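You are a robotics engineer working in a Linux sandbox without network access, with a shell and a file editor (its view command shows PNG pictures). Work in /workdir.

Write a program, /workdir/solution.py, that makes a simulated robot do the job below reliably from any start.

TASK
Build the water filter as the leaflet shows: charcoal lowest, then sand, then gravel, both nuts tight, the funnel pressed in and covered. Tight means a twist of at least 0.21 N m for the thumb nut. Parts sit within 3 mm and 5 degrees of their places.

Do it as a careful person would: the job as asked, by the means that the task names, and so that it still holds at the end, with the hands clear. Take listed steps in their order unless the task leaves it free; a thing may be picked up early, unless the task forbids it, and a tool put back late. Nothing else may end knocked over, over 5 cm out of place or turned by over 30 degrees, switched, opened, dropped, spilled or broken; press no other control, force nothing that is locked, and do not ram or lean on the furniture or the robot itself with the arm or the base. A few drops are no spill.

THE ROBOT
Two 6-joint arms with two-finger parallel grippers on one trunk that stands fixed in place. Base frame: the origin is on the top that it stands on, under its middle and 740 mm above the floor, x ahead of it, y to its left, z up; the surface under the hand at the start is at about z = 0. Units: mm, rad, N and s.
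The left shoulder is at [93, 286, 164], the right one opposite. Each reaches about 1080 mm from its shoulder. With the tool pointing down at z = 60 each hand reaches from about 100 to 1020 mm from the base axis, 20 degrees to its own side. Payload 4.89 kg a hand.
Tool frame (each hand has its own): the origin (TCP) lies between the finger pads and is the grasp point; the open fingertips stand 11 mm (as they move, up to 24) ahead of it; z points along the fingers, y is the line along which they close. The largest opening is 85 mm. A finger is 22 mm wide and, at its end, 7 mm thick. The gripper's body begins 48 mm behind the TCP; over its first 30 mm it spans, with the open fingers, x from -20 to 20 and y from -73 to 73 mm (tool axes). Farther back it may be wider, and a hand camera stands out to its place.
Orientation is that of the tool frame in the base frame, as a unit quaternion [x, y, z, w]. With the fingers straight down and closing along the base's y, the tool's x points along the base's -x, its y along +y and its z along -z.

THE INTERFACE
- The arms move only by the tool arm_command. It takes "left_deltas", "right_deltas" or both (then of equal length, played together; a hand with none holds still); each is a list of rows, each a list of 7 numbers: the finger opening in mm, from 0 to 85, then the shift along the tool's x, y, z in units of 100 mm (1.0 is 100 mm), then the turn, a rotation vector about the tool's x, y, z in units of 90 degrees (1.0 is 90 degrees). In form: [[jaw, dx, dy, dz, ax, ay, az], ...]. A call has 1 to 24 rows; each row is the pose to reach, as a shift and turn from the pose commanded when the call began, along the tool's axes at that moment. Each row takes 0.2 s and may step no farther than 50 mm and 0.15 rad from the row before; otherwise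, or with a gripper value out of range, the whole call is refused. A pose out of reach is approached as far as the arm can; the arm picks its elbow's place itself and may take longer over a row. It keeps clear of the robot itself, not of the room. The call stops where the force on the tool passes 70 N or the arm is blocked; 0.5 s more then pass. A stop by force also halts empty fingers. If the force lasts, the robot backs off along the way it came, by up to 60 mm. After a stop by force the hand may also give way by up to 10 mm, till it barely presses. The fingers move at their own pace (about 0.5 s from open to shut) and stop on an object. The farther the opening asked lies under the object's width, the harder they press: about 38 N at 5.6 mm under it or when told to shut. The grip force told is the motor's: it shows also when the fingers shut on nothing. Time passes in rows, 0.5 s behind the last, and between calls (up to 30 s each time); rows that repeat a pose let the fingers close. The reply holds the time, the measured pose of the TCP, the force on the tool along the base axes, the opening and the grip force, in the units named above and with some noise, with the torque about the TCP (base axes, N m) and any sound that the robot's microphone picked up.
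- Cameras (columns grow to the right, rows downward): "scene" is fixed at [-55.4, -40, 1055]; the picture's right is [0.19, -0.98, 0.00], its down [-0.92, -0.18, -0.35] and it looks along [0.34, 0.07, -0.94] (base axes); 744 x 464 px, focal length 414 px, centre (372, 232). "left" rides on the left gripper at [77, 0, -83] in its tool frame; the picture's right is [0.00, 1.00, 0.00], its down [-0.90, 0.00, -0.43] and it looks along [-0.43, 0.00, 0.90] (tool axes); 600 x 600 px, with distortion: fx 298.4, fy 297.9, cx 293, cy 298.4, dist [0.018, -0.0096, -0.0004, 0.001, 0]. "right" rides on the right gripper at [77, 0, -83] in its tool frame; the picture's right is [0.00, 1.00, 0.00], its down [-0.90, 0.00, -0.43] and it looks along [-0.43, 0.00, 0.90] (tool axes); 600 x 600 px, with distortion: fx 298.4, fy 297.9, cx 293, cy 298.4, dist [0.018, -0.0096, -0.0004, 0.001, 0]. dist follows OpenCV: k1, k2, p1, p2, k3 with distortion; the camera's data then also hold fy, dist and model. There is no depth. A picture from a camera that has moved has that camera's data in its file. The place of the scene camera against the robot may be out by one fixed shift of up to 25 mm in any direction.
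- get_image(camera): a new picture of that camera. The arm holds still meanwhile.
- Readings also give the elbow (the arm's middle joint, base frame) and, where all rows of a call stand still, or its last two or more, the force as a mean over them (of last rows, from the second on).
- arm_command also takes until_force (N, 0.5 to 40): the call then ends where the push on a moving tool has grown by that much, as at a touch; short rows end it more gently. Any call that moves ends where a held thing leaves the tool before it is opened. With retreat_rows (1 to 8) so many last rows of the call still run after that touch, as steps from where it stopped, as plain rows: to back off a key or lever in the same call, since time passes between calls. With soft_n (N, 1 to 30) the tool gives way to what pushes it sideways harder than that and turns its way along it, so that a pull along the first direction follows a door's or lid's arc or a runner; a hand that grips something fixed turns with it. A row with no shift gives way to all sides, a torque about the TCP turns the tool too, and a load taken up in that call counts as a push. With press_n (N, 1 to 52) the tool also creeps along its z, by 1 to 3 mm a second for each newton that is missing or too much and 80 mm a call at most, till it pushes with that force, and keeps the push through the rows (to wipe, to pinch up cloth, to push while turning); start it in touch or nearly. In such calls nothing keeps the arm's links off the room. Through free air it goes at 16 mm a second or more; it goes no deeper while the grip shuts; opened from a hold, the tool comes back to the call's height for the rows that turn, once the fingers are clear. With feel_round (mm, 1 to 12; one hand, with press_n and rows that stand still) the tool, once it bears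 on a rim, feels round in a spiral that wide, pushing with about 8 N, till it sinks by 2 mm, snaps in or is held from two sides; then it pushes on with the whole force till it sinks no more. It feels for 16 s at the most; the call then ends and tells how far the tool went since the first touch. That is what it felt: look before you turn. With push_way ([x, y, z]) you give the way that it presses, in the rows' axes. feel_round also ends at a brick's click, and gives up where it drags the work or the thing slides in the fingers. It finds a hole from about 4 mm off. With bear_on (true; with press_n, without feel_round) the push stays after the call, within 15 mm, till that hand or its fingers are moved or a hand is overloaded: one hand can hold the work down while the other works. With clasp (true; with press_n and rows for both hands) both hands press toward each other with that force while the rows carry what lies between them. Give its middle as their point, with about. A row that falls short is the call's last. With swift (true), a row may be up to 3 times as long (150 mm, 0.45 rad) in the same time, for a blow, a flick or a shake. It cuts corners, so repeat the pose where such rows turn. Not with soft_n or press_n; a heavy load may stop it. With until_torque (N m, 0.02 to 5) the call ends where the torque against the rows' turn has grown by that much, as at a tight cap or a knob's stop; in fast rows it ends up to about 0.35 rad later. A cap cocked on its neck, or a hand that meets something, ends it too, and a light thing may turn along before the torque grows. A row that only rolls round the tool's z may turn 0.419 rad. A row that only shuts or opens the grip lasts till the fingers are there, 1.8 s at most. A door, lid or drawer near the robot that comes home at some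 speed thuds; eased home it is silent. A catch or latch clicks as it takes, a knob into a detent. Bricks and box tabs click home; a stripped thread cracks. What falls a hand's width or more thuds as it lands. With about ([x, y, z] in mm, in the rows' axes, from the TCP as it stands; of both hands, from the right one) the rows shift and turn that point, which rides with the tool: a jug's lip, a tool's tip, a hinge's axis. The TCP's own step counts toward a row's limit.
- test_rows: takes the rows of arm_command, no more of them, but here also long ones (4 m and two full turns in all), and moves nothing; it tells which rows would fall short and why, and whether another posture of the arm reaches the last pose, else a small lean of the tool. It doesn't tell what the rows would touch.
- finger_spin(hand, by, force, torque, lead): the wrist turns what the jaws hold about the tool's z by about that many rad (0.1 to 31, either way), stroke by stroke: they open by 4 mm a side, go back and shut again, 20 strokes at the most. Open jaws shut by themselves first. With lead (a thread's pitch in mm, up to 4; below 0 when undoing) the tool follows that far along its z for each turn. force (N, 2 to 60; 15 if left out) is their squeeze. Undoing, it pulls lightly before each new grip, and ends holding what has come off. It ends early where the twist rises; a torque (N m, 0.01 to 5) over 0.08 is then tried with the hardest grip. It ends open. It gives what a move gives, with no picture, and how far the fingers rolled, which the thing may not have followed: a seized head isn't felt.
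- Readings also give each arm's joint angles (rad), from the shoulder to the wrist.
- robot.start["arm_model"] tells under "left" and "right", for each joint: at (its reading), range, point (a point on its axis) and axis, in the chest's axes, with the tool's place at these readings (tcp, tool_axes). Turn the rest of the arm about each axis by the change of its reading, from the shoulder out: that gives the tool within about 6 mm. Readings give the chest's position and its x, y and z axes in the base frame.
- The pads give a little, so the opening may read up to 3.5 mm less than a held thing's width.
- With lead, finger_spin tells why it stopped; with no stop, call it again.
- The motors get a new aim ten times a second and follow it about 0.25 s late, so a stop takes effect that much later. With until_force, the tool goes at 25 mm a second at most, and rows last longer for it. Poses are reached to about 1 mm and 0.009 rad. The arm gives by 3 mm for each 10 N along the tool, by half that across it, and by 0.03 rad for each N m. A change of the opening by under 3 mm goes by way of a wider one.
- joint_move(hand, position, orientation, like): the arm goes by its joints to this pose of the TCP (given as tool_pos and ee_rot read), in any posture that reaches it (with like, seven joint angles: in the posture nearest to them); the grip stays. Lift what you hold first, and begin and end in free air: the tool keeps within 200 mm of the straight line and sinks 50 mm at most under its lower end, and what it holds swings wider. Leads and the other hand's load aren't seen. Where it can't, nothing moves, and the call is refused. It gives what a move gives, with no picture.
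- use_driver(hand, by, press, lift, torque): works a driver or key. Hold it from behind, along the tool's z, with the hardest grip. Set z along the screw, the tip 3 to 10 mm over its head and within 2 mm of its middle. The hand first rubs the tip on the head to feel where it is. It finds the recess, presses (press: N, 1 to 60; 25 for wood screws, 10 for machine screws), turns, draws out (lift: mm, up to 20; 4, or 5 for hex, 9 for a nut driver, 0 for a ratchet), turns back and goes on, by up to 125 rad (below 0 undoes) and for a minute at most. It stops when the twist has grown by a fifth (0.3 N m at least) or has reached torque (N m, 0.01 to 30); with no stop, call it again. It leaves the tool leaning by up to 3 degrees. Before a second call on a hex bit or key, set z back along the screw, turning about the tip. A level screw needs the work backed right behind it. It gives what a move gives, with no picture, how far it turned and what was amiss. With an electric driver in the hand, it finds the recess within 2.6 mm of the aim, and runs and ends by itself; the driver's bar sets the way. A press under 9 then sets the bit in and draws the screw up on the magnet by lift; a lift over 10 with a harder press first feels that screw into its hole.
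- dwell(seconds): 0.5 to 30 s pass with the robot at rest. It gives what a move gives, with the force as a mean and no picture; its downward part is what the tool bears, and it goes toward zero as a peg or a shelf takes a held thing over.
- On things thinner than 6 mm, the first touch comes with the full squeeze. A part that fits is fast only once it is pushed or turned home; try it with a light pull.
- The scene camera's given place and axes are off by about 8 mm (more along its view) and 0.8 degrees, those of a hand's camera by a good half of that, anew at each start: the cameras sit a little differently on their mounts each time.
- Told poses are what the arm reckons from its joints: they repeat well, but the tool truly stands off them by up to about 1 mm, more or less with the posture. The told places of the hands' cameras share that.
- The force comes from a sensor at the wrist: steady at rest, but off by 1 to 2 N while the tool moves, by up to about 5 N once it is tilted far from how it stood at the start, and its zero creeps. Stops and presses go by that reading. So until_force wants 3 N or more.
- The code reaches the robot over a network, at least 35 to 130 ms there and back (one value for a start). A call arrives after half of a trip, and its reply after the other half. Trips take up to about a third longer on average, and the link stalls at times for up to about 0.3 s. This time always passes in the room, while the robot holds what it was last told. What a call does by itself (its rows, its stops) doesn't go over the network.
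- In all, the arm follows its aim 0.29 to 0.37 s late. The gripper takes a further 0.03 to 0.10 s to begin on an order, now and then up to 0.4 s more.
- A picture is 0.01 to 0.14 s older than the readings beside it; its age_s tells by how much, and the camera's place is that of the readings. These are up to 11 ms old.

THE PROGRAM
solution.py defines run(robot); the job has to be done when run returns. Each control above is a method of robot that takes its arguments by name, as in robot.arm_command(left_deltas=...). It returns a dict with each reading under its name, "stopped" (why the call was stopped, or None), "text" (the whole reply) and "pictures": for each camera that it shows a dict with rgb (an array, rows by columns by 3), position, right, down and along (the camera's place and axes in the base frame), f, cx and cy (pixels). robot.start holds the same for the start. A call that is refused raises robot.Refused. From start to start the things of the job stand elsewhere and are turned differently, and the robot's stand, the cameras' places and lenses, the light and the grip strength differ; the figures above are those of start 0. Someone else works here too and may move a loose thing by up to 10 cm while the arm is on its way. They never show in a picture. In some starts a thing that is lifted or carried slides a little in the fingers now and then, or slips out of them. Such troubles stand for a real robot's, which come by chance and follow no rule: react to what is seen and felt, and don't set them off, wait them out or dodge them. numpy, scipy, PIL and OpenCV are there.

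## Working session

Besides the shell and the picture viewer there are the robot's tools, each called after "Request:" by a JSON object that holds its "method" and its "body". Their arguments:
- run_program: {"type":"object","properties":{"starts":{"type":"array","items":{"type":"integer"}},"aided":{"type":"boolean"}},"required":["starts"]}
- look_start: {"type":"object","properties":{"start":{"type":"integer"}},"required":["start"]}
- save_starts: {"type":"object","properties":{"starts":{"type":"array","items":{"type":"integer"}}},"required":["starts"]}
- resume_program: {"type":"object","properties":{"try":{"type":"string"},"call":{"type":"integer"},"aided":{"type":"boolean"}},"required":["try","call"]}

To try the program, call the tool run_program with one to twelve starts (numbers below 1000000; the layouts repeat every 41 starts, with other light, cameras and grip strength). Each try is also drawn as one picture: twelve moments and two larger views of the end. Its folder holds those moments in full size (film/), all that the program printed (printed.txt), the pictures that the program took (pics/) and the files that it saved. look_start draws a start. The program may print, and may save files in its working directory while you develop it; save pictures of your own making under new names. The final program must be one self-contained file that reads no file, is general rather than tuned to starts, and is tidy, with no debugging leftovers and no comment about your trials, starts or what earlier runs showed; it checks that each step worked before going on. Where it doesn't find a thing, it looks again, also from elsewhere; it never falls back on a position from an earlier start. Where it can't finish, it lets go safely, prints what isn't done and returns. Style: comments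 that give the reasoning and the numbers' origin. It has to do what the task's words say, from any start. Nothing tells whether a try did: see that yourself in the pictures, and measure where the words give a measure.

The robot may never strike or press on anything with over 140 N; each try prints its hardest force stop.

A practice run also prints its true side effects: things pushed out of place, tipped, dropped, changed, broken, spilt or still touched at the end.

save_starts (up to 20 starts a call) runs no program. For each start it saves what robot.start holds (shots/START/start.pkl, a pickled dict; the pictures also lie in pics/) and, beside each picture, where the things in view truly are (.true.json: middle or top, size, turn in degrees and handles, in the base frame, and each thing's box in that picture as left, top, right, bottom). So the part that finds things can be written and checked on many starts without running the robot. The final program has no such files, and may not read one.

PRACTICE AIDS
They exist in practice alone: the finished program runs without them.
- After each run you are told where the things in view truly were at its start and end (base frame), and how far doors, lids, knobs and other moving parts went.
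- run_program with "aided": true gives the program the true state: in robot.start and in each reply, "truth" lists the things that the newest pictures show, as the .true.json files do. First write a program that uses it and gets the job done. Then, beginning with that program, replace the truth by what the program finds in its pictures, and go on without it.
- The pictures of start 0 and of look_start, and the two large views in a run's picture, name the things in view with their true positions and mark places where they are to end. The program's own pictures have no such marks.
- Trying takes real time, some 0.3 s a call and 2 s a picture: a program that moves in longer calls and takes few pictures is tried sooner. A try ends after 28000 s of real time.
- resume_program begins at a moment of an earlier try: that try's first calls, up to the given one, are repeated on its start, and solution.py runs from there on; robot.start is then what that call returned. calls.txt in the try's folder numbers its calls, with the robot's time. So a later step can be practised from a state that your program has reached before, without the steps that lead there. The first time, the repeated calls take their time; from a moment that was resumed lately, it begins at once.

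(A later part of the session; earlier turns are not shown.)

```bash
cd /workdir; cat src/50_room.py
```

```text
# ---------------------------------------------------------------------------------------------
# The parts in the leaflet's order, and the table with all that stands on it.
# ---------------------------------------------------------------------------------------------

SPINS = tuple(np.arange(24) * 15 * DEG)


@dataclass(frozen=True)
class Hold:
    """A place by which a part can be held: round unless it allows only some spins of the hand."""
    width: float
    height: float   # of that place in the part
    depth: float    # how far past it the fingertips go
    along: float = 0.0
    spins: tuple = SPINS

    def grip(self, spin, lean):
        """A tool pose in the part's frame; with no lean the fingers point down the part's axis."""
        return downward(self.along, 0, self.height, spin, lean) @ shift(0, 0, self.depth - tip_reach(self.width))


@dataclass(eq=False)
class Part:
    name: str
    shape: Shape
    hue: int
    seat: tuple         # x and z of its foot in the stand's frame
    entry: float        # how far over its place of rest it first meets the filter
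    holds: tuple        # best first
    tilts: tuple        # the tilts, in degrees, at which it can lie other than upright
    releases: tuple     # the tilts at which it may be let go on the table, best first
    thread: float = 0   # how far over its seat it comes to rest, to be screwed down from there

    def guise(self, tilt):
        """The shape and hue by which it is known when it rests at this tilt."""
        lying = self.shape is SLEEVE and math.sin(tilt) > 0.7
        return (LYING_SLEEVE, WHITE) if lying else (self.shape, self.hue)

    def seats(self, height=0.0):
        """Its seat in the stand's frame, at each turn that it may have there."""
        x, z = self.seat
        return [shift(x, 0, z + height) @ turn(0, 0, a) for a in (SPINS[::12] if self.shape.period else SPINS)]


def plate_holds(boss, height):
    """A plate's round boss leaves the hand free to turn clear of the rods. Its edges, near either
    end, serve to turn it over."""
    return boss, *(Hold(54, height, 8, along, SPINS[::12]) for along in (-45, 45))


# The seats follow from the parts' heights, stacked on the sole and on the rods' shoulders. Grips
# go as deep as the part or the 37 mm pads allow.
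CUP_KIND = dict(shape=CUP, entry=6, holds=(Hold(54, 39, 13),), tilts=(90, 180), releases=(0, 20, 90, 180))
CARTRIDGE_KIND = dict(shape=CARTRIDGE, entry=7, holds=(Hold(52, 23, 13),), tilts=(90, 180), releases=(0, 20, 90, 180))
SLEEVE_KIND = dict(shape=SLEEVE, entry=135, holds=tuple(Hold(20, z, 13) for z in (92, 60, 28)), tilts=(90,),
                   releases=(0, 90))
NUT_KIND = dict(shape=NUT, entry=11, holds=(Hold(30, 10, 6),), tilts=(90, 180), releases=(0, 90, 180), thread=7.5)
PARTS = (
    Part('cup', hue=GREY, seat=(0, 12), **CUP_KIND),
    Part('spout plate', SPOUT_PLATE, GREY, (0, 71), 143, plate_holds(Hold(24, 20.5, 3.2), 13), (180,), (0, 30, 45, 60, 180)),
    Part('charcoal', hue=GREY, seat=(0, 88), **CARTRIDGE_KIND),
    Part('sand', hue=YELLOW, seat=(0, 124), **CARTRIDGE_KIND),
    Part('gravel', hue=GREY, seat=(0, 160), **CARTRIDGE_KIND),
    Part('first sleeve', hue=GREY, seat=(ROD_X, 88), **SLEEVE_KIND),
    Part('second sleeve', hue=GREY, seat=(-ROD_X, 88), **SLEEVE_KIND),
    Part('top plate', TOP_PLATE, BLUE, (0, 196.5), 26.5, plate_holds(Hold(32, 14, 5.3), 4), (180,), (0, 30, 45, 60, 180)),
    Part('first nut', hue=YELLOW, seat=(ROD_X, 204.5), **NUT_KIND),
    Part('second nut', hue=YELLOW, seat=(-ROD_X, 204.5), **NUT_KIND),
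    Part('funnel', FUNNEL, RED, (0, 205.8), 9, (Hold(58, 41, 13),), (62, 90, 180), (0, 62, 90, 180)),
    Part('lid', LID, GREY, (0, 249.8), 8, (Hold(16, 19.5, 6.5), Hold(59, 10, 8)), (145, 180), (0, 20, 40, 145, 180)),
)
NAMED = {part.name: part for part in PARTS}

TABLE_TOP = (-20, -560), (660, 640)     # the part of it between the robot and the wall
ALL_ROUND = (-130, -800), (700, 680)    # with the rest, to which a part may roll
TALL = 290.0                            # over the leaflet, the tallest thing on the table
WALL_X = 715.0
BELIEVED, SURE = 0.36, 0.47             # a part's fit scores 0.5 to 0.85, that to clutter under 0.35


class Relief:
    """How high unknown things may stand over each place: up to the lowest point through which some
    picture shows the table's wood. What no picture clears counts as tall."""
    LOW, HIGH, CELL = (-120, -720), (760, 760), 10

    def __init__(self, views=(), known=()):
        self.places = grid(self.LOW, self.HIGH, self.CELL)
        self.size = np.subtract(self.HIGH, self.LOW) // self.CELL + 1
        heights = np.full(len(self.places), TALL)
        for view in views:
            wood = cv2.erode((view.hues[WOOD] & view.clear).astype(np.uint8), np.ones((3, 3), np.uint8))
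            for z in np.arange(0, TALL, 15):
                heights[(heights > z) & (wood[view.cells(view.pixels(self.places + z * UP))] > 0)] = z
        modelled = np.zeros(self.size, bool)
        for thing in known:
            modelled[self.cells(thing.skin)] = True
        heights = heights.reshape(self.size) * ~ndimage.binary_dilation(modelled, iterations=2)
        self.heights = ndimage.maximum_filter(heights, 3)

    def cells(self, points):
        index = np.round((points[:, :2] - self.LOW) / self.CELL).astype(int)
        return tuple(np.clip(index, 0, self.size - 1).T)

    def depth(self, points):
        """How deep under it each point lies."""
        return self.heights[self.cells(points)] - points[:, 2]

    def free_places(self, things):
        """Places on bare table, each with its distance from the nearest thing."""
        taken = self.heights > 0
        for thing in things:
            taken[self.cells(thing.skin)] = True
        return self.places, self.CELL * ndimage.distance_transform_edt(~taken).ravel()


class Table:
    """What the pictures have shown. 'loose' gives the thing for each part whose place is known,
    'seated' lists the parts that are built in, 'letdowns' what proved other than it looked."""

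    def __init__(self):
        self.stand, self.loose, self.taken_from, self.seated = None, {}, {}, []
        self.relief, self.first_views, self.letdowns = Relief(), (), []

    def riders(self):
        return [Thing(part.shape, self.stand.pose @ part.seats()[0]) for part in self.seated]

    def things(self, but=None):
        loose = [thing for part, thing in self.loose.items() if part is not but]
        return [self.stand, *self.riders(), *loose] if self.stand else loose

    def height_in_seat(self, part):
        """How far over its seat a loose part is, or infinity if it isn't in line with the seat."""
        off = inverse(self.stand.pose @ part.seats()[0]) @ self.loose[part].pose
        askew = abs(wrap(heading(off), math.pi)) if part.shape.period else 0
        return off[2, 3] if norm(off[:2, 3]) < 3.5 and max(askew, self.loose[part].tilt) < 5 * DEG else math.inf

    def find_stand(self, views):
        found = search(STAND, GREY, resting(STAND), grid((40, -300), (540, 300), 7), views, tries=3)
        if not found or found[0].score < 0.8 * BELIEVED:
            raise Setback('the stand is not to be seen')
        # The stand looks the same from both ends; it keeps the end from which its seats count.
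        flipped = self.stand and found[0].pose[:3, 0] @ self.stand.pose[:3, 0] < 0
        self.stand = Thing(STAND, found[0].pose @ turn(0, 0, math.pi if flipped else 0))

    def calibrate(self, views):
        """Sets the cameras' mounts right by the stand and the cartridges, which are plain to see."""
        self.find_stand(views)
        marks = [(self.stand, GREY)]
        for hue, count in ((YELLOW, 1), (GREY, 2)):
            found = search(CARTRIDGE, hue, resting(CARTRIDGE), grid(*TABLE_TOP, 7), views, [self.stand],
                           tries=2 * count + 1)
            marks += [(Thing(CARTRIDGE, shift(*thing.middle[:2], 0)), hue) for thing in found[:count]]
        self.stand = calibrate(calibrate(marks, views), views)[0][0]

    def sight_stand(self, views, others=()):
        """Puts the stand where these views show it. Returns it as seen: afloat by the cameras' own
        errors in height and tilt, so that those drop out against a part in the same picture."""
        def fitted():
            return fit(self.stand, views, (4, 4, 1, 0.004, 0.004, 0.03), others, (5, 3, 2, 1.5), self.riders())

        seen = fitted()
        if seen.score < BELIEVED:
            self.find_stand(views)
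            seen = fitted()
        if seen.score < 0.8 * BELIEVED:
            raise Setback('the stand does not look as it should')
        self.stand = Thing(STAND, shift(*seen.middle[:2], 0) @ turn(0, 0, heading(seen.pose)), seen.score)
        return seen

    def take_stock(self, views):
        """Confirms what is known, and searches for the rest."""
        if not self.first_views:
            self.calibrate(views)
            self.first_views = views
        self.sight_stand(views)
        for part, thing in list(self.loose.items()):
            seen = settled(*part.guise(thing.tilt), [thing.pose], views, self.things(part))
            if seen.score > max(0.75 * thing.score, 0.8 * BELIEVED):
                self.loose[part] = seen
            else:
                self.take(part)
        # Coloured parts come first, then the grey ones from the most to the least distinct.
        for name in ('sand', 'top plate', 'funnel', 'first nut', 'charcoal', 'spout plate', 'first sleeve',
                     'lid', 'cup'):
            kind = NAMED[name]
            missing = [part for part in PARTS if (part.shape, part.hue) == (kind.shape, kind.hue)
                       and part not in self.loose and part not in self.seated]
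            if missing:
                found = self.search_for(missing[0], len(missing), views)
                if name == 'charcoal':
                    found.sort(key=lambda thing: filling_brightness(thing, views))
                    if len(found) == 1 and filling_brightness(found[0], views) > -0.9:
                        missing.reverse()
                self.loose.update(zip(missing, found))
        self.relief = Relief(views, self.things())

    def search_for(self, part, count, views):
        """The likeliest things of the part's kind. Clutter can pass for a lying part more easily
        than for an upright one, so that takes a better fit."""
        things, found = self.things(), []

        def note(thing, least):
            thing.score -= 0.12 * sum(norm(thing.middle - other.middle) < 12 and abs(thing.tilt - other.tilt) < 0.7
                                      for other in self.letdowns if other.shape is thing.shape)
            if thing.score > least:
                found.append(thing)

        def hunt(tilts, area, levels, pictures, least):
            for tilt in tilts:
                shape, hue = part.guise(tilt * DEG)
                for thing in search(shape, hue, resting(shape, tilt), grid(*area, 7, levels), pictures, things,
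                                    2 * count + 3):
                    note(thing, least)

        def enough():
            return sum(thing.score > SURE for thing in distinct(found, things)) >= count

        # The parts holder is 5 mm thick, and its rails for the plates stand higher.
        levels = (0, 12) if part.shape.period else (2,)
        hunt([0], TABLE_TOP, levels, views, BELIEVED)
        if part in self.taken_from:
            # A part that got away may be back in its place, or on the way into its seat, or else
            # it lies where the pictures have changed. Failing that, it fell into the stand.
            before = Thing(part.shape, self.taken_from[part])
            note(settled(*part.guise(before.tilt), [before.pose], views, things), SURE)
            way_in = np.array([self.stand.pose @ part.seats(height)[0]
                               for height in np.arange(0, part.thread + part.entry + 1, 2)])
            way_in = way_in[np.argsort(-rough_scores(part.shape, way_in, views))[:4]]
            note(settled(part.shape, part.hue, way_in, views, things), BELIEVED)
            news = [view.since(first, things) for view in views for first in self.first_views
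                    if view.lens is first.lens and np.allclose(view.tool, first.tool, 0, (0.05, 0.05, 0.05, 3))]
            hunt((0, *part.tilts), ALL_ROUND, levels, news, 0.8 * BELIEVED)
            if not enough():
                middle = self.stand.middle[:2]
                hunt((0, *part.tilts), (middle - 80, middle + 80), (12, 88, part.seat[1]), views, SURE)
        if not enough():
            hunt(part.tilts, TABLE_TOP, levels, views, SURE)
        return distinct(found, things)[:count]

    def take(self, part):
        self.taken_from[part] = self.loose.pop(part).pose

    def doubt(self, part):
        """Drops a sighting that the hand could not bear out, so that others come before it."""
        self.letdowns.append(self.loose[part])
        self.take(part)


def filling_brightness(cartridge, views):
    """A cartridge's top against its white nipple: charcoal gives about -1.3 and gravel -0.5."""
    top, nipple = (apply(cartridge.pose, circle(r, z)[:, 0]) for r, z in ((20, 36), (9.3, 43)))
    return np.median([np.log(view.colours(top).mean() / view.colours(nipple).mean())
                      for view in views if view.shows(top).all()] or [0])
```

```bash
cd /workdir; cat src/60_job.py
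```

```text
# ---------------------------------------------------------------------------------------------
# The job. One hand works at a time while the other arm is swung back out of its way.
# ---------------------------------------------------------------------------------------------

# Where the left hand takes its pictures, as x, y and yaw; the right hand mirrors them. The first
# six show nearly all of the table from three or more sides, the others its ends and corners.
VIEWPOINTS = (((290, 300, -150), (290, 300, -90), (360, 160, -60), (430, 230, -30), (290, 230, 90),
               (290, 300, 120)),
              ((330, 520, 140), (420, 520, 60), (480, 400, 0), (480, 60, 0), (300, 120, -120),
               (330, 60, -170)))
PARKED = np.array([-2.6, -0.25, 1.45, 1.2, math.pi / 2, 0.0])
HOVER = 90.0        # this far behind a grip, the part is in the middle of the hand's picture
ROOM = 1.5          # the least gap that counts as clear of a thing whose shape is known
PITCH = 1.25        # of the rods' M8 thread
TORQUE = 0.3        # the task's 0.21 N m, with a margin for the wrist sensor's errors
TRIES = 9


@dataclass
class Grip:
    hand: Hand
    width: float
    opening: int        # on the way to it
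    pose: np.ndarray    # of the tool in the part's frame


def fouls(part, tool, opening):
    """Whether the hand, at this pose in the part's frame, would pass through the part."""
    return Thing(gripper(opening), tool).distance(part.shape.skin).min() < 0


def floor_gap(tool, opening):
    return apply(tool, gripper(opening).skin)[:, 2].min()


def best_release(part, held, width):
    """The best tilt at which a part can be let go on the table at the origin, and the tool's pose
    for that. held is the part's pose in the tool's frame. It may fall the last 6 mm."""
    closing = unit(held[1, :3] * (1, 1, 0))
    for tilt in part.releases:
        attitudes = (turn(*closing * tilt * DEG), turn(*closing * -tilt * DEG))
        tool = min((grounded(part.shape, a) @ a @ inverse(held) for a in attitudes), key=lambda t: t[2, 2])
        lift = max(ROOM - floor_gap(tool, round(width)), 0)
        if tool[2, 2] < -0.15 and lift < 6:
            return tilt, shift(0, 0, lift) @ tool
    return None, None


class Job:
    def __init__(self, robot):
        self.robot = robot
        self.hands = (Hand(robot, 'left', 1), Hand(robot, 'right', -1))
        self.hand = self.hands[0]
        self.table = Table()
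        self.in_doubt = True        # whether things may be other than the last survey showed
        self.fastened, self.failed_grips = set(), []

    # ----- Room to move -----

    def gap(self, hand, tool, opening, things, load=None, margin=0):
        """The least room that the arm, the hand and its load have at this pose, beyond a margin
        round the things."""
        angles = hand.linkage.joints(tool)
        if angles is None:
            return -math.inf
        links = hand.linkage.capsules(angles)
        parked = next(h for h in self.hands if h is not hand).linkage.capsules(PARKED)
        bodies = [Thing(gripper(opening), tool)] + ([Thing(load.shape, tool @ load.pose)] if load else [])
        skin = np.concatenate([body.skin for body in bodies])
        (wrist, wrist_girth), (arm, arm_girth) = beads(links[5:]), beads(links[2:])
        # The robot blocks a move that comes within some 40 mm of its arms' capsules.
        gaps = [capsule_distance(skin[::3], np.vstack([links[:4], parked])).min() - 42,
                (capsule_distance(wrist, links[:3]) - wrist_girth).min() - 42,
                (capsule_distance(arm, parked) - arm_girth).min() - 42,
                capsule_distance(skin[::3], MAST).min() - 5,
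                (capsule_distance(arm, MAST) - arm_girth).min() - 5,
                WALL_X - max(skin[:, 0].max(), (arm[:, 0] + arm_girth).max()),
                (arm[:, 2] - arm_girth).min() - 10,
                # The table's height is known far better than any thing's place.
                4 * bodies[0].skin[:, 2].min()]
        for thing in things:
            for body in bodies:
                near = thing.skin[norm(thing.skin - body.middle) < body.shape.reach + 20]
                if len(near):
                    gaps.append(body.distance(near).min() - margin)
            if capsule_distance(thing.middle[None], links[4:7])[0] < thing.shape.reach + 25:
                gaps.append(capsule_distance(thing.skin[::4], links[4:7]).min() - 10)
        return min(gaps)

    def intrusion(self, hand, tool, opening, load=None):
        """How deep the points of the hand, its load and the forearm lie under the relief."""
        points, girth = beads(hand.linkage.capsules(hand.linkage.joints(tool))[4:])
        rims = [points + girth[:, None] * way for way in (*np.eye(3)[:2], *-np.eye(3))]
        skins = [gripper(opening).skin] + ([load.skin] if load else [])
        return self.table.relief.depth(np.concatenate([apply(tool, np.concatenate(skins)), *rims]))

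    def risk(self, hand, tool, opening):
        """About 1 with the fingertips among low clutter, 20 with the wrist 10 mm into the leaflet."""
        return 4 * np.maximum(self.intrusion(hand, tool, opening), 0).mean()

    def route(self, start, goal, opening):
        """A way straight up, across by the joints and straight down, as low as clears all things."""
        hand, things = self.hand, self.table.things()

        def clear(tool):
            return (self.gap(hand, tool, opening, things, hand.load, margin=15) > 0
                    and self.intrusion(hand, tool, opening, hand.load).max() < -15)

        for level in np.arange(min(start[2, 3], goal[2, 3]), 640, 30):
            ends = [hand.linkage.raised(end, level) for end in (start, goal)]
            first, last = map(hand.linkage.joints, ends)
            if first is None or last is None:
                continue
            rough = np.array([hand.linkage.tool(q)[:3, 3] for q in np.linspace(first, last, 9)])
            turned = np.abs(last - first)[[0, 3, 4, 5]].max() + norm(rotvec(inverse(ends[0]) @ ends[1]))
            count = math.ceil(max(8 * norm(np.diff(rough, axis=0)).max() / 22, turned / 0.13, 1))
            sweep = [hand.linkage.tool(q) for q in np.linspace(first, last, 2 * math.ceil(count / 2) + 1)]
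            if all(map(clear, sweep)):
                # The arm lags and would cut the corners, so they are held for two rows.
                return [*[ends[0]] * 2, *sweep[2::2], ends[1], goal]
        return None

    def travel(self, goal, opening=None):
        """Takes the hand to the goal. An empty one opens as told once it is clear of things."""
        hand = self.hand
        width = opening or hand.opening
        way = self.route(hand.aim, goal, width)
        if not way:
            middle = downward(350, hand.side * 200, 420)
            legs = self.route(hand.aim, middle, width), self.route(middle, goal, width)
            if not all(legs):
                raise Setback('there is no free way')
            way = legs[0] + legs[1]
        if width != hand.opening:
            hand.move(way.pop(0))
            hand.jaw = float(width)
        if self.intrusion(hand, goal, width, hand.load).max() < 0:
            hand.move(*way)
            return
        hand.move(*way[:-1])
        if hand.probe(goal):
            raise Setback('the hand met something on its way down')

    def park(self):
        self.travel(self.hand.linkage.tool(PARKED))

    def work_with(self, hand):
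        if hand is not self.hand:
            self.park()
            self.hand = hand

    def begin(self):
        """The hands start close over the leaflet: up first, then each to its own side."""
        for hand in self.hands:
            top = hand.over(400 - hand.aim[2, 3])
            hand.move(top, top, downward(450, hand.side * 450, 400))
        self.hand = self.hands[1]
        self.work_with(self.hands[0])

    # ----- Looking -----

    def survey(self, part):
        """Takes stock of the table, and from further places if the part does not turn up."""
        views = []
        for viewpoints in VIEWPOINTS:
            self.table.relief = Relief()
            for hand in sorted(self.hands, key=lambda h: h is not self.hand):
                self.work_with(hand)
                for x, y, yaw in viewpoints:
                    self.travel(downward(x, hand.side * y, 330, hand.side * yaw * DEG, -0.25), 85)
                    views.append(hand.look())
            self.table.take_stock(list(views))
            if part in self.table.loose:
                self.in_doubt = False
                return
        raise Setback('it is not to be seen')

    def sight_loose(self, part):
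        """Looks at a loose part from close by. One picture tells little of its height and tilt, so
        those stay as the survey found them. Returns by how much its place has changed."""
        table = self.table
        before = table.loose[part]
        yaw = 0.04 if part.shape.period or math.sin(before.tilt) > 0.01 else 0
        seen = locate(before.shape, [before.pose], [self.hand.look()], (4, 4, 0, 0, 0, yaw), table.things(part))
        if seen.score < max(0.6 * before.score, 0.8 * BELIEVED):
            table.doubt(part)
            raise Setback('it is not where it was')
        table.loose[part] = Thing(seen.shape, seen.pose, before.score)
        return norm(seen.middle - before.middle)

    def sight_load(self, part):
        """Sees the held part and the stand in one picture. Returns the stand as seen."""
        hand = self.hand
        view = hand.look()
        # Between the pads a part can only move in their plane, or turn about its round boss.
        pinch = view.tool @ shift(0, 0, tip_reach(hand.held_width) - 8)
        spin = 0.1 if part.shape.period else 0
        seen = locate(part.shape, [view.tool @ hand.load.pose], [view], (2.5, 1, 0.7, 0.01, 0.02, spin), frame=pinch)
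        # That it has slid in the fingers is believed only where it fits plainly better.
        slid = locate(part.shape, [seen.pose], [view], (5, 1, 6, 0.01, 0.2, spin), frame=pinch)
        if slid.score > seen.score + 0.05:
            seen = slid
        if seen.score < 0.8 * BELIEVED:
            raise Setback('it does not lie in the fingers as it should')
        hand.load = Thing(part.shape, inverse(view.tool) @ seen.pose, seen.score)
        return self.table.sight_stand([view], [seen])

    # ----- Taking a part and putting it by -----

    @staticmethod
    def clear_height(part):
        """How far over its place of rest the part is well clear of the rods and of the filter."""
        return max(ROD_TOP - part.seat[1] - part.thread, part.entry) + 28

    def best_seat(self, hand, part, held, width):
        """The room that the hand has at the best of the part's places of rest, and that place.
        held is the part's pose in the tool's frame. All of the filter stands upright, so the way
        down is nowhere narrower than at its end."""
        if part.thread and angle_between(held[:3, 2], -UP) > 2.5 * DEG:
            return 0, None      # The wrist can only screw it down about the tool's own axis.
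        things, opening = self.table.things(part), round(width + 8)
        options = []
        for seat in part.seats(part.thread):
            tool = self.table.stand.pose @ seat @ inverse(held)
            stops = tool, tool @ shift(0, 0, -BACK_OFF), shift(0, 0, self.clear_height(part)) @ tool
            gap = self.least_gap(hand, stops, opening, things)
            if gap > ROOM and tool[2, 2] < -0.4:
                roll = abs(hand.linkage.joints(tool)[5])
                options.append((min(gap, 12) - 0.3 * roll - self.risk(hand, tool, opening) / 2, gap, seat))
        return max(options, key=lambda option: option[0])[1:] if options else (0, None)

    def least_gap(self, hand, tools, opening, things, load=None):
        least = math.inf
        for tool in tools:
            least = min(least, self.gap(hand, tool, opening, things, load))
            if least < ROOM:
                break
        return least

    def grips(self, part, holds, leans):
        """The grips that the loose part's own shape and the ground under it allow."""
        thing = self.table.loose[part]
        ground = max(thing.skin[:, 2].min(), 0) if part.shape.period == 0 else 0
        for hold, lean in itertools.product(holds, leans):
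            # A part that lies may roll, and its place is less sure.
            opening = round(min(hold.width + (14 if thing.tilt < 35 * DEG else 24), 85))
            for spin in hold.spins:
                tool = thing.pose @ hold.grip(spin, lean * DEG)
                lift = max(ground + 1.2 - floor_gap(tool, round(hold.width)), 0)
                grip = inverse(thing.pose) @ shift(0, 0, lift) @ tool
                if tool[2, 2] < -0.4 and lift < 10 and not fouls(part, grip, opening):
                    for hand in self.hands:
                        yield Grip(hand, hold.width, opening, grip), (hand, hold, lean, spin * part.shape.period)

    def prospect(self, part, grip):
        """What a grip is worth for what comes after it: the most if the part can go straight to
        its seat, less if it must be put by first, and the least if that only moves it elsewhere."""
        gap = self.best_seat(grip.hand, part, inverse(grip.pose), grip.width)[0]
        if gap:
            return 6 + 2 * min(gap, 10)
        tilt = best_release(part, inverse(grip.pose), grip.width)[0]
        if tilt is None:
            return -math.inf
        return -6 * part.releases.index(tilt) - 20 * (tilt > max(self.table.loose[part].tilt / DEG - 20, 0))

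    def plan_grip(self, part):
        """The best grip for a loose part. One along its axis will mostly do; leaning ones reach a
        part that is hemmed in, and turn over one that has fallen."""
        thing, things = self.table.loose[part], self.table.things(part)
        options, prospects = [], {}
        for holds, leans in ((part.holds[:1], [0]), (part.holds, [*range(-135, 136, 15)])):
            for grip, kind in self.grips(part, holds, leans):
                hand, tool = grip.hand, thing.pose @ grip.pose
                gap = self.least_gap(hand, [tool @ shift(0, 0, -back) for back in (0, HOVER / 2, HOVER)],
                                     grip.opening, things)
                if gap < ROOM:
                    continue
                if kind not in prospects:
                    prospects[kind] = self.prospect(part, grip)
                risk = self.risk(hand, tool, grip.opening) + 8 * sum(
                    np.allclose(tool, failed, 0, (0.4, 0.4, 0.4, 10)) for failed in self.failed_grips)
                # Other things being equal: the hand at work, joints at ease, and little lean.
                _, _, elbow, _, _, roll = hand.linkage.joints(tool)
                ease = (2 * (hand is self.hand) - 0.3 * abs(roll) - 10 * max(1.2 - elbow, 0)
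                        - 4 * tool[2, 2] - 8 * grip.pose[2, 2])
                if prospects[kind] > -math.inf:
                    options.append((prospects[kind] + min(gap, 12) - risk + ease,
                                    prospects[kind] > 0 and risk < 2, grip))
            _, good, grip = max(options, key=lambda option: option[0], default=(0, False, None))
            if good:
                break
        if grip is None:
            raise Setback('no hand can grip it where it lies')
        return grip

    def grasp(self, part):
        table = self.table
        for _ in range(3):
            grip = self.plan_grip(part)
            self.work_with(grip.hand)
            self.travel(table.loose[part].pose @ grip.pose @ shift(0, 0, -HOVER), grip.opening)
            if self.sight_loose(part) < 6:
                break
        else:
            raise Setback('it does not stay in one place')
        hand, tool = self.hand, table.loose[part].pose @ grip.pose
        # A boss is so low that the fingertips feel for the face under it.
        boss = fouls(part, grip.pose @ shift(0, 0, 4), grip.opening)
        hand.move(tool @ shift(0, 0, 15 - HOVER))
        if hand.probe(tool @ shift(0, 0, -6)) or hand.probe(tool @ shift(0, 0, 5 * boss), 1.0):
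            # They come forward as they shut.
            hand.move(hand.aim @ shift(0, 0, tip_reach(grip.opening) - tip_reach(grip.width) - 0.5))
        short = -(inverse(tool) @ hand.aim)[2, 3]
        if short > 7 or abs(hand.shut() - grip.width) > 3:
            hand.let_go(grip.opening)
            self.failed_grips.append(tool)
            table.doubt(part)
            raise Setback('the fingers did not get hold of it')
        table.take(part)
        hand.load = Thing(part.shape, shift(0, 0, 0 if boss else short) @ inverse(grip.pose))

    def lift(self):
        """35 mm take a sleeve off its peg; no part weighs half of 10 N."""
        hand = self.hand
        if hand.probe(hand.over(35), force=10):
            hand.let_go(hand.held_width + 8)
            raise Setback('it does not come free')

    def set_down(self, part):
        """Puts the held part on a free place in easy reach of both hands, upright if the grip allows."""
        hand, table = self.hand, self.table
        tilt, release = best_release(part, hand.load.pose, hand.held_width)
        if release is None:
            attitude = downward(0, 0, 0) @ hand.load.pose
            release = grounded(part.shape, attitude) @ downward(0, 0, 0)
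        opening, things = round(min(hand.held_width + 14, 85)), table.things()
        places, room = table.relief.free_places(things)
        worth = np.minimum(room - part.shape.reach, 45) - 0.1 * norm(places - (330, 0, 0))
        for place in places[np.argsort(-worth)[:900:10]]:
            options = []
            for spin in SPINS:
                tool = pose(place) @ turn(0, 0, spin) @ release
                stops = tool, shift(0, 0, 50) @ tool, tool @ shift(0, 0, -BACK_OFF)
                gap = self.least_gap(hand, stops, opening, things, hand.load)
                if gap > 2 * ROOM and self.risk(hand, tool, opening) < 2:
                    options.append((min(gap, 15) - self.risk(hand, tool, opening), tool))
            if options:
                tool = max(options, key=lambda option: option[0])[1]
                self.travel(shift(0, 0, 50) @ tool)
                where = tool @ hand.load.pose
                self.put_down(50)
                table.loose[part] = Thing(part.shape, shift(0, 0, -where[2, 3]) @ where, SURE)
                if tilt != 0:
                    table.take(part)
                return
        raise Setback('there is no free place to put it')

    def put_down(self, height):
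        """Lowers the load till it rests, about this far down, and lets go."""
        hand = self.hand
        if not hand.probe(hand.over(10 - height)):
            hand.probe(hand.over(-20), 1.5)
        hand.let_go(min(hand.held_width + 14, 85))

    # ----- Building it in -----

    def insert(self, part):
        """Lowers the held part to its place of rest. Returns False if the grip won't do for that."""
        hand, table, clear = self.hand, self.table, self.clear_height(part)

        def over(height):
            return stand.pose @ shift(0, 0, height) @ seat @ inverse(hand.load.pose)

        # On the way the stand may be moved, or the part turn in the fingers: then plan anew.
        for _ in range(4):
            stand, seat = table.stand, self.best_seat(hand, part, hand.load.pose, hand.held_width)[1]
            if seat is None:
                return False
            self.travel(over(clear))
            stand = self.sight_load(part)
            if (np.allclose(over(clear), hand.aim, 0, (0.04, 0.04, 0.04, 8))
                    and self.gap(hand, over(0), hand.opening + 8, table.things()) > ROOM):
                break
        else:
            return False
        hand.move(over(clear - 10))
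        if hand.probe(over(part.entry + 8)):
            raise Setback('it met something over its seat')
        for spiral in (4, 6, 8):
            stand = self.sight_load(part)
            hand.move(over(part.entry + 4), step=5)
            if self.lower(part, stand.pose @ seat, spiral):
                return True
            hand.move(hand.over(over(part.entry + 8)[2, 3] - hand.aim[2, 3]), step=10)
        raise Setback('it will not go into its seat')

    def lower(self, part, rest, spiral):
        """Straight down, feeling round for the way in wherever it sticks. Returns whether it is home."""
        hand = self.hand

        def height():
            return (inverse(rest) @ hand.aim @ hand.load.pose)[2, 3]

        for _ in range(3):
            # Slowly where it meets the filter and where it comes home; on the rods it may rub.
            for level, step, force in ((part.entry - 6, 1.5, 4), (9, 5, 12), (-10, 1.5, 5)):
                if level < height() - 1 and hand.probe(hand.over(level - height()), step, force):
                    break
            else:
                raise Setback('nothing bears it in its seat')
            stuck = height()
            if stuck < 0.4 * min(part.entry, 8):
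                return True
            if hand.press(8, feel_round=spiral) and height() < min(part.entry - 2, 6):
                return True
            if height() > stuck - 2:
                break
        return False

    def tighten(self, part):
        """A call screws the nut down by 4 mm at most; the fingertips keep that far over the plate."""
        hand = self.hand
        for _ in range(5):
            room = hand.aim[2, 3] - tip_reach(hand.held_width) - part.seat[1]
            if room < 5 and not hand.load:
                hand.move(hand.over(5 - room))
            if hand.screw(TORQUE, PITCH):
                return
        raise Setback('it does not come tight')

    def press_in(self):
        """Presses the funnel home, tries it with a light pull, and presses once more."""
        hand = self.hand
        for force in (18, 28):
            hand.press(force)
            holds = hand.probe(hand.over(5), 0.6)
            hand.press(force)
            if holds:
                return
        raise Setback('it does not stay in')

    def inspect(self, part):
        """Checks by a picture that a part which was let go sits in its seat."""
        table, view = self.table, self.hand.look()
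        place = table.sight_stand([view], [Thing(part.shape, table.stand.pose @ part.seats()[0])]).pose
        expected = Thing(part.shape, place @ part.seats()[0])
        seen = fit(expected, [view], (2, 2, 3, 0.04, 0.04, 0), table.things(), (6, 3, 2, 1.5))
        if seen.score < 0.8 * BELIEVED or norm(seen.middle - expected.middle) > 4 or seen.tilt > 5 * DEG:
            raise Setback('it does not sit right')

    def advance(self, part):
        """Takes the part a step toward its seat. Returns whether it is built in."""
        height = self.table.height_in_seat(part)
        to_fasten = part.thread or part.shape is FUNNEL
        if abs(height) < 3 and (part in self.fastened or not to_fasten):
            self.table.take(part)
            return True
        self.grasp(part)
        if not -3 < height < part.thread + 3:
            self.fastened.discard(part)
            self.lift()
            if not self.insert(part):
                self.set_down(part)
                return False
        if part.thread:
            self.tighten(part)
        elif to_fasten:
            self.press_in()
        self.fastened.add(part)
        self.hand.let_go(max(self.hand.jaw, self.hand.held_width + 8))
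        self.inspect(part)
        return True

    def install(self, part):
        for _ in range(TRIES):
            try:
                if self.hand.load:
                    self.set_down(part)
                if self.in_doubt or part not in self.table.loose:
                    self.survey(part)
                if self.advance(part):
                    self.table.seated.append(part)
                    return True
            except (Setback, self.robot.Refused) as setback:
                print(f'{part.name}: {setback}')
                self.in_doubt = True
        return False

    def finish(self):
        """Lets go of what is still held, where it comes to rest, and takes the hand away."""
        if self.hand.load:
            self.put_down(self.hand.aim[2, 3])
        self.park()


def run(robot):
    job = Job(robot)
    try:
        job.begin()
        for part in PARTS:
            if not job.install(part):
                break
        job.finish()
    except (Setback, robot.Refused) as setback:
        print(f'The arms stay where they are: {setback}')
    left = [part.name for part in PARTS if part not in job.table.seated]
    print(f'Not done: {", ".join(left)}' if left else 'The filter is built.')
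```

```bash
cd /workdir; cat dev/wrap.py dev/lg.sh dev/tools.py dev/show.py dev/mk.sh dev/build.sh dev/t9.py; ls dev runs | head -120
```

```text
# ===== dev wrapper =====
import pickle, sys, time, traceback, builtins
np.set_printoptions(precision=1, suppress=True, linewidth=200)
LOG = []; TXT = []; G = {'t': 0, 'truth': [], 'job': None, 'tag': '', 'part': None}
TN = {'cup':'steel cup','spout plate':'spout plate','charcoal':'charcoal cartridge','sand':'sand cartridge','gravel':'gravel cartridge','first sleeve':'spacer sleeve','second sleeve':'spacer sleeve','top plate':'top plate','first nut':'thumb nut','second nut':'thumb nut','funnel':'funnel','lid':'funnel lid','stand':'filter stand'}
def say(*a):
    TXT.append(f"{G['t']:6.1f} " + ' '.join(map(str, a)))
def flush():
    open('log.txt', 'w').write('\n'.join(TXT) + '\n'); pickle.dump(LOG, open('log.pkl', 'wb'))
def print(*a):
    say('PRINT', *a); builtins.print(f"{G['t']:.0f}", *a)
def vs(name, thing):
    T = [t for t in G['truth'] if t['name'] == TN[name]]
    s = f"{name} {thing.score:.2f} at {thing.middle} tilt {thing.tilt/DEG:.1f}"
    if T:
        t = min(T, key=lambda t: norm(thing.middle - t['centre']))
        s += f" | err {thing.middle - t['centre']} true tilt {t['tilt']}"
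        if thing.shape.period: s += f" dyaw {wrap(heading(thing.pose) - t['yaw']*DEG, math.pi)/DEG:.1f}"
    return s
class Spy:
    def __init__(s, r): s.r = r; s.start = r.start; s.Refused = r.Refused
    def __getattr__(s, n):
        f = getattr(s.r, n)
        def call(**k):
            r = f(**k); G['t'] = r.get('time_s', G['t'])
            if n == 'get_image':
                p = r['pictures'][k['camera']]; G['truth'] = r.get('truth', []); j = G['job']; h = j.hand
                LOG.append(dict(t=G['t'], tag=G['tag'], hand=k['camera'], cam={a: b for a, b in p.items() if a != 'rgb'}, truth=G['truth'], width=float(h.read('width')),
                    told=h.lens.told, mount=h.lens.mount, load=h.load and h.load.pose, stand=j.table.stand and j.table.stand.pose,
                    loose={q.name: t.pose for q, t in j.table.loose.items()}, seated=[q.name for q in j.table.seated],
                    taken={q.name: t for q, t in j.table.taken_from.items()}))
            else:
                ex = [l[:170] for l in r['text'].split('\n') if l and not l.startswith(('left', 'right', 'chest', 'time', 'stops so', 'head pan'))]
                if ex or k.get('press_n'):
                    h = k.get('hand') or ('left' if 'left_deltas' in k else 'right' if 'right_deltas' in k else G['job'].hand.name)
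                    more = f"roll {r[h + '_joint angles'][-1]} T {r[h + '_torque']}" if n == 'finger_spin' else ''
                    say('   ', n, {a: b for a, b in k.items() if 'deltas' not in a and a not in ('push_way', 'hand', 'by', 'lead')}, r[h + '_tool_pos'], 'F', r[h + '_wrist_force'], 'w', r[h + '_width'], more, [e.replace('the force on the tool changed by as much as was asked', 'TOUCH').split('; the commanded')[0] for e in ex])
            return r
        return call
def hook(cls, name, before=None, after=None):
    f = getattr(cls, name)
    def g(self, *a, **k):
        if before: before(self, *a)
        t = time.process_time(); r = f(self, *a, **k)
        if after: after(self, r, time.process_time() - t, *a)
        return r
    setattr(cls, name, g)
def tag(n):
    def b(self, *a):
        if a and hasattr(a[0], 'name'): G['part'] = a[0]
        G['tag'] = n + ':' + G['part'].name; say(G['tag'], 'pic', len(LOG)); flush()
    return b
for n in ('survey', 'grasp', 'insert', 'inspect', 'tighten', 'press_in', 'set_down'): hook(Job, n, tag(n))
def stock(self, r, dt, views):
    G['truth'] = [t for e in LOG[-len(views):] for t in e['truth']]
    say('stock cpu', round(dt), vs('stand', self.stand))
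    for p, t in self.loose.items():
        if len(LOG) < 25 or p is G['part']: say('     ', vs(p.name, t))
    for p in PARTS:
        if p not in self.loose and p not in self.seated: say('      MISSING', p.name, {(tuple(t['centre']), t['tilt']) for t in G['truth'] if t['name'] == TN[p.name]})
hook(Table, 'take_stock', None, stock)
hook(Table, 'calibrate', None, lambda s, r, dt, v: say('calibrate cpu', round(dt), [(inverse(h.lens.told) @ h.lens.mount)[:3, 3] for h in G['job'].hands]))
hook(Table, 'sight_stand', None, lambda s, r, dt, *a: say('    ', vs('stand', r)))
hook(Job, 'plan_grip', None, lambda s, r, dt, p: say('   grip', r.hand.name, 'w', r.width, 'spin', round(heading(r.pose @ turn(0, math.pi, 0)) / DEG), 'lean', round(angle_between(r.pose[:3, 2], -UP) / DEG),
     'tool lean', round(angle_between((s.table.loose[p].pose @ r.pose)[:3, 2], -UP) / DEG), 'risk', round(s.risk(r.hand, s.table.loose[p].pose @ r.pose, r.opening), 1), 'prospect', round(s.prospect(p, r), 1), 'cpu', round(dt, 1)))
hook(Job, 'route', None, lambda s, r, dt, *a: say('   route', r and round(max(p[2, 3] for p in r)), 'to', a[1][:3, 3], 'cpu', round(dt, 1)) if not r or dt > 3 or s.hand.load else None)
hook(Job, 'lower', None, lambda s, r, dt, p, rest, sp: say('     lower', r, 'height', round((inverse(rest) @ s.hand.aim @ s.hand.load.pose)[2, 3], 1)))
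hook(Hand, 'shut', None, lambda s, r, dt: say('     shut', r, s.read('grasp_force'), s.read('tool_pos'), 'F', s.read('wrist_force')))
_locate, _fit = locate, fit
def locate(shape, guesses, views, slack, others=(), hue=None, frame=None):
    G['in'] = True; r = _locate(shape, guesses, views, slack, others, hue, frame); G['in'] = False
    if len(views) == 1 and shape is not STAND and G['tag'].startswith(('grasp', 'insert')):
        d = (inverse(views[0].tool) @ r.pose @ inverse(guesses[0]) @ views[0].tool)
        say('     ', 'hover' if frame is None else 'slid?' if slack[2] > 3 else 'load ', vs(G['part'].name, r), 'moved', (r.middle - apply(guesses[0], shape.middle)) @ views[0].tool[:3, :3], rotvec(d) / DEG)
    return r
def fit(thing, views, slack, *a, **k):
    r = _fit(thing, views, slack, *a, **k)
    if G['tag'].startswith('inspect') and thing.shape is not STAND: say('      off', r.middle - thing.middle, vs(G['part'].name, r))
    return r
hook(Job, '__init__', None, lambda s, *a: G.update(job=s))
_run = run
def run(robot):
    try:
        _run(Spy(robot))
        if 'after' in G: G['after'](G['job'])
    except Exception as e: say(traceback.format_exc()); print('CRASH', repr(e)[:100])
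    say('end'); flush()
#!/bin/bash
# lg.sh run from to : filtered log between two times
grep -v -E "^ *[0-9.]+ +(arm_command|dwell) .*\['head pan[^']*'\]$" /workdir/runs/$1/log.txt | sed -E "s/'head pan[^']*',? ?//; s/ true tilt/ tt/; s/arm_command //; s/ +/ /g" | awk -v a=$2 -v b=$3 '$1>=a && $1<=b' | grep -v -E "\\['hardest press[^']*'\\]$" | cut -c1-${4:-190}
import sys; sys.path.insert(0,'/workdir/dev')
import pickle,glob,time,re,json,os
from sol import *
from data import dataset
from sheet import sheet
SH={'filter stand':STAND,'steel cup':CUP,'spacer sleeve':SLEEVE,'spout plate':SPOUT_PLATE,'top plate':TOP_PLATE,'charcoal cartridge':CARTRIDGE,'sand cartridge':CARTRIDGE,'gravel cartridge':CARTRIDGE,'funnel lid':LID,'thumb nut':NUT,'funnel':FUNNEL}
def lenses(start):
    d=pickle.load(open(f'/workdir/shots/{start}/start.pkl','rb')); L={}
    for h in ('left','right'):
        L[h]=Lens(d['pictures'][h],pose(d[h+'_tool_pos'],Rotation.from_matrix(np.array(d['arm_model'][h]['tool_axes']).T).as_matrix()))
    return L
def load_set(d):
    log,T=dataset(d); L=lenses(int(d.split('start')[-1]))
    V=[View(L[e['hand']],e['cam'],85) for e in log]
    for v,e in zip(V,log): v.tag=e['tag']; v.hand=e['hand']
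    return L,V,T
def tpose(t):
    s=SH[t['name']]
    if t['name']=='leaflet': return shift(*t['centre'][:2],0)@turn(0,0,t['yaw']*DEG)@shift(0,-96,0)
    return shift(*t['centre'][:2],t['centre'][2]-t['size'][2]/2 if t['tilt'] else t['foot_top_z'][0])@turn(0,0,t['yaw']*DEG)
def crop(view,things,centre,size,px=300,others=()):
    c=view.pixels(np.array(centre,float)); d=apply(inverse(view.camera),np.array(centre,float))[2]
    s=px/(size*298/d)
    M=np.array([[s,0,px/2-s*c[0]],[0,s,px/2-s*c[1]]])
    im=cv2.warpAffine(view.rgb,M,(px,px),flags=cv2.INTER_CUBIC)
    im=(255*np.clip(im/np.percentile(im,99.5),0,1)**0.8).astype(np.uint8)
    for t in things:
        p,_=visible_edges(t,view,others)
        for q in view.pixels(apply(t.pose,p)):
            q=M@[*q,1]; cv2.circle(im,(int(round(q[0])),int(round(q[1]))),1,(0,255,0),-1)
    return im
def load_run(d):
    """Views of a dev run, with the mounts as last calibrated; view.e is the log entry."""
    if not os.path.isdir(d): d=glob.glob(f'/workdir/runs/{d}')[0]
    log=pickle.load(open(d+'/log.pkl','rb')); f=sorted(x for x in glob.glob(d+'/pics/*.png') if '/000_' not in x)
    assert len(f)>=len(log),(len(f),len(log))
    L={}
    class Lazy(dict):
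        def __missing__(s,i):
            e=log[i]; cam=dict(e['cam'],rgb=cv2.imread(f[i])[...,::-1].copy()); h=e['hand']
            if h not in L:
                L[h]=Lens(cam,camera_pose(cam)@inverse(e['told'])); L[h].mount=[x for x in log if x['hand']==h][-1]['mount']
            v=View(L[h],cam,e['width']); v.e=e; v.i=i; s[i]=v; return v
    V=Lazy()
    for i in range(12): V[i]
    return log,V
TN = {'cup':'steel cup','spout plate':'spout plate','charcoal':'charcoal cartridge','sand':'sand cartridge','gravel':'gravel cartridge','first sleeve':'spacer sleeve','second sleeve':'spacer sleeve','top plate':'top plate','first nut':'thumb nut','second nut':'thumb nut','funnel':'funnel','lid':'funnel lid','stand':'filter stand'}
def nearest(truth,name,p):
    T=[t for t in truth if t['name']==TN.get(name,name)]
    return min(T,key=lambda t:norm(np.subtract(t['centre'],p))) if T else None
"""show.py run i,j,k [size]: crops of pictures round the part in question with the believed outline"""
from tools import *
log,V=load_run(sys.argv[1]); size=float(sys.argv[3]) if len(sys.argv)>3 else 170; ims=[];lab=[]
for i in map(int,sys.argv[2].split(',')):
    v=V[i]; e=v.e; name=e['tag'].split(':')[1]; p=NAMED[name]
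    P=v.tool@e['load'] if e['load'] is not None else e['loose'].get(name)
    if P is None: P=e['stand']@p.seats()[0]
    t=Thing(p.shape,P); ims.append(crop(v,[t],t.middle,size,px=390)); lab.append(f"{i} {e['tag']}")
sheet(ims,'/workdir/view/show.png',min(4,len(ims)),1.0,lab)
#!/bin/bash
# dev build: solution + wrapper (+ optional extra file)
cd /workdir; dev/build.sh; cat dev/sol.py dev/wrap.py $1 > solution.py; python3 -m pyflakes dev/sol.py 2>/dev/null; python3 -c "import ast;ast.parse(open('solution.py').read())"
#!/bin/bash
cd /workdir; cat src/*.py > dev/sol.py
"""t9.py run [first_pic ...]: offline surveys on logged pictures; prints the candidates for lost parts"""
from tools import *
import sol
np.set_printoptions(precision=1,suppress=True,linewidth=200)
run=sys.argv[1]
def report(tb,T,only=None):
    out=[]
    for p,f in tb.loose.items():
        if only and p.name not in only: continue
        t=nearest(T,p.name,f.middle); e=f.middle-t['centre'] if t else np.ones(3)*999
        bad=norm(e)>3.5 or abs(f.tilt/DEG-t['tilt'])>4
        out.append(f"{p.name.replace('first ','').replace('second ','')} {f.score:.2f}"+(f" !{f.middle} err{e} tilt {f.tilt/DEG:.0f}/{t and t['tilt']}" if bad else f" z{e[2]:+.1f}"))
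    print(run,'; '.join(out))
if run.startswith('010'):
    L,V,T=load_set(f'/workdir/runs/{run}'); S=[v for v in V if v.tag=='survey']; firsts=[]
else:
    log,V=load_run(run); S=[V[i] for i in range(12)]; T=[t for v in S for t in v.e['truth']]
    for v in S: v.lens.mount=v.lens.told
    firsts=[i for i in range(12,len(log)) if log[i]['tag'].startswith('survey') and not log[i-1]['tag'].startswith('survey')]
t0=time.time(); tb=Table(); tb.take_stock(S); FIRST=dict(tb.loose); report(tb,T); print('   n',len(tb.loose),'cpu',round(time.time()-t0))
_search=sol.search
def search(*a,**k):
    r=_search(*a,**k); print('      cands',[(round(float(t.score),2),t.middle.round().tolist(),round(t.tilt/DEG)) for t in r[:3]]); return r
sol.search=search
for i in firsts:
    S=[V[k] for k in range(i,i+12)]; e=S[0].e; T=[t for v in S for t in v.e['truth']]
    tb.seated=[NAMED[n] for n in e['seated']]; tb.stand=Thing(STAND,e['stand']); old=tb.loose
    tb.loose={NAMED[n]:Thing(NAMED[n].shape,P) for n,P in e['loose'].items()}
    miss=[p.name for p in PARTS if p not in tb.seated and p not in tb.loose]
    tb.taken_from={NAMED[n]:FIRST[NAMED[n]].pose for n in miss}
    t0=time.time(); tb.take_stock(S); print('  resurvey',i,miss,'cpu',round(time.time()-t0),'n',len(tb.loose)+len(tb.seated)); report(tb,T,miss)
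dev:
base.py
build.sh
cam.py
data.py
dims.py
exp1.py
exp2.py
exp3.py
exp4.py
fake.py
hough.py
kin.py
lg.sh
mk.sh
sheet.py
show.py
smoke.py
sol.py
t1.py
t10.py
t2.py
t3.py
t4.py
t5.py
t6.py
t7.py
t8.py
t9.py
tools.py
truth.py
v.py
wrap.py

runs:
002_start1
004_start2
005_start2
006_start2
007_start2
008_start35
009_start35
010_start0
010_start12
010_start13
010_start22
010_start25
010_start7
011_start31
012_start0
012_start12
012_start2
012_start22
013_start0
013_start2
013_start22
014_start0
014_start16
014_start18
014_start2
014_start21
014_start23
014_start25
014_start28
014_start3
014_start34
014_start35
014_start7
```

```bash
cd /workdir; cat runs/014_start7/printed.txt | cut -c1-200 | head -40; grep -n -i -E "leant|blocked" runs/014_start{7,25,23,3,16}/log.txt | cut -c1-330
```

```text
218 charcoal: it is not where it was
372 sand: it left the fingers
373 sand: stopped in row 2 (left hand): the held thing left the tool; the commanded pose is now the measured one
1207 second nut: the stand is not to be seen
1281 second nut: the stand is not to be seen
1370 second nut: the stand is not to be seen
1457 second nut: the stand is not to be seen
1546 second nut: the stand is not to be seen
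1633 second nut: the stand is not to be seen
1650 Not done: second nut, funnel, lid
runs/014_start7/log.txt:207: 923.5     arm_command {'until_force': 4} [268.1, 5.0, 41.3] F [0.7, -0.6, -0.1] w 29.2  ['the right forearm leant on something, up to 70 N', 'hardest press of base, trunk or arm so far: 70 N', 'stopped in row 14 (right hand): the arm was blocked (forearm on something outside)']
runs/014_start7/log.txt:218: 939.0     arm_command {'until_force': 4} [268.1, 5.8, 28.8] F [0.6, -0.8, 0.6] w 43.2  ['the right forearm leant on something, up to 12 N', 'hardest press of base, trunk or arm so far: 70 N']
runs/014_start7/log.txt:219: 940.8     arm_command {} [267.3, 5.5, 28.8] F [0.2, -0.8, 3.5] w 28.8  ['the right forearm leant on something, up to 14 N', 'hardest press of base, trunk or arm so far: 70 N']
runs/014_start7/log.txt:221: 943.0     arm_command {'until_force': 10} [267.0, 5.4, 62.4] F [-0.2, -0.6, -0.4] w 28.8  ['the right forearm leant on something, up to 8 N', 'hardest press of base, trunk or arm so far: 70 N']
runs/014_start7/log.txt:233: 958.3     arm_command {'until_force': 4} [272.1, 1.6, 29.8] F [0.1, -0.2, 0.3] w 28.8  ['the right forearm leant on something, up to 19 N', 'hardest press of base, trunk or arm so far: 70 N', 'stopped in row 13 (right hand): TOUCH']
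runs/014_start7/log.txt:234: 959.4     arm_command {} [271.1, 1.2, 29.5] F [0.3, 0.0, 0.8] w 43.2  ['the right forearm leant on something, up to 13 N', 'hardest press of base, trunk or arm so far: 70 N']
runs/014_start7/log.txt:235: 960.9     arm_command {} [271.7, 2.4, 74.0] F [0.0, -0.6, 0.1] w 43.2  ['the right forearm leant on something, up to 6 N', 'hardest press of base, trunk or arm so far: 70 N']
runs/014_start7/log.txt:244: 972.1     arm_command {'until_force': 4} [270.6, -0.2, 29.2] F [0.6, -0.2, 1.3] w 44.4  ['the right forearm leant on something, up to 10 N', 'hardest press of base, trunk or arm so far: 70 N']
runs/014_start7/log.txt:245: 973.9     arm_command {} [270.6, -0.4, 29.0] F [-0.6, -0.7, 3.3] w 28.8  ['the right forearm leant on something, up to 12 N', 'hardest press of base, trunk or arm so far: 70 N']
runs/014_start7/log.txt:247: 976.2     arm_command {'until_force': 10} [270.3, -1.2, 63.5] F [0.0, -0.4, -0.3] w 28.8  ['the right forearm leant on something, up to 9 N', 'hardest press of base, trunk or arm so far: 70 N']
runs/014_start7/log.txt:271:1005.9     arm_command {} [268.5, -1.3, 28.2] F [0.9, 0.0, 1.0] w 28.8  ['the right forearm leant on something, up to 7 N', 'hardest press of base, trunk or arm so far: 70 N']
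runs/014_start25/log.txt:247:1649.3     arm_command {'until_force': 4} [302.6, -154.4, 51.7] F [-0.1, 0.3, -0.8] w 28.8  ['the left forearm leant on something, up to 80 N', 'hardest press of base, trunk or arm so far: 80 N', 'stopped in row 11 (left hand): the arm was blocked (forearm on something outside)']
runs/014_start23/log.txt:181: 974.6     arm_command {} [479.5, -711.6, 371.5] F [2.5, 0.3, 0.6] w 43.6  ['the right wrist leant on something, up to 41 N', 'stopped in row 3 (right hand): the arm was blocked (hand on something outside)']
runs/014_start23/log.txt:182: 974.6 PRINT second sleeve: stopped in row 3 (right hand): the arm was blocked (hand on something outside); the commanded pose is now the measured one
runs/014_start23/log.txt:184: 975.6     arm_command {} [479.1, -711.4, 371.7] F [2.6, 0.6, 0.6] w 43.6  ['the right wrist leant on something, up to 19 N']
runs/014_start23/log.txt:185: 981.4     arm_command {} [359.6, -389.6, 352.7] F [0.4, -0.6, -0.2] w 84.8  ['the right wrist leant on something, up to 19 N']
```

```bash
cd /workdir; ls runs/014_start7 runs/014_start7/film
```

```text
runs/014_start7:
calls.txt
film
film.png
log.pkl
log.txt
pics
printed.txt
solution.py

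runs/014_start7/film:
00_0s.png
01_36s.png
02_78s.png
03_178s.png
04_253s.png
05_362s.png
06_497s.png
07_688s.png
08_947s.png
09_1233s.png
10_1443s.png
11_1650s.png
```

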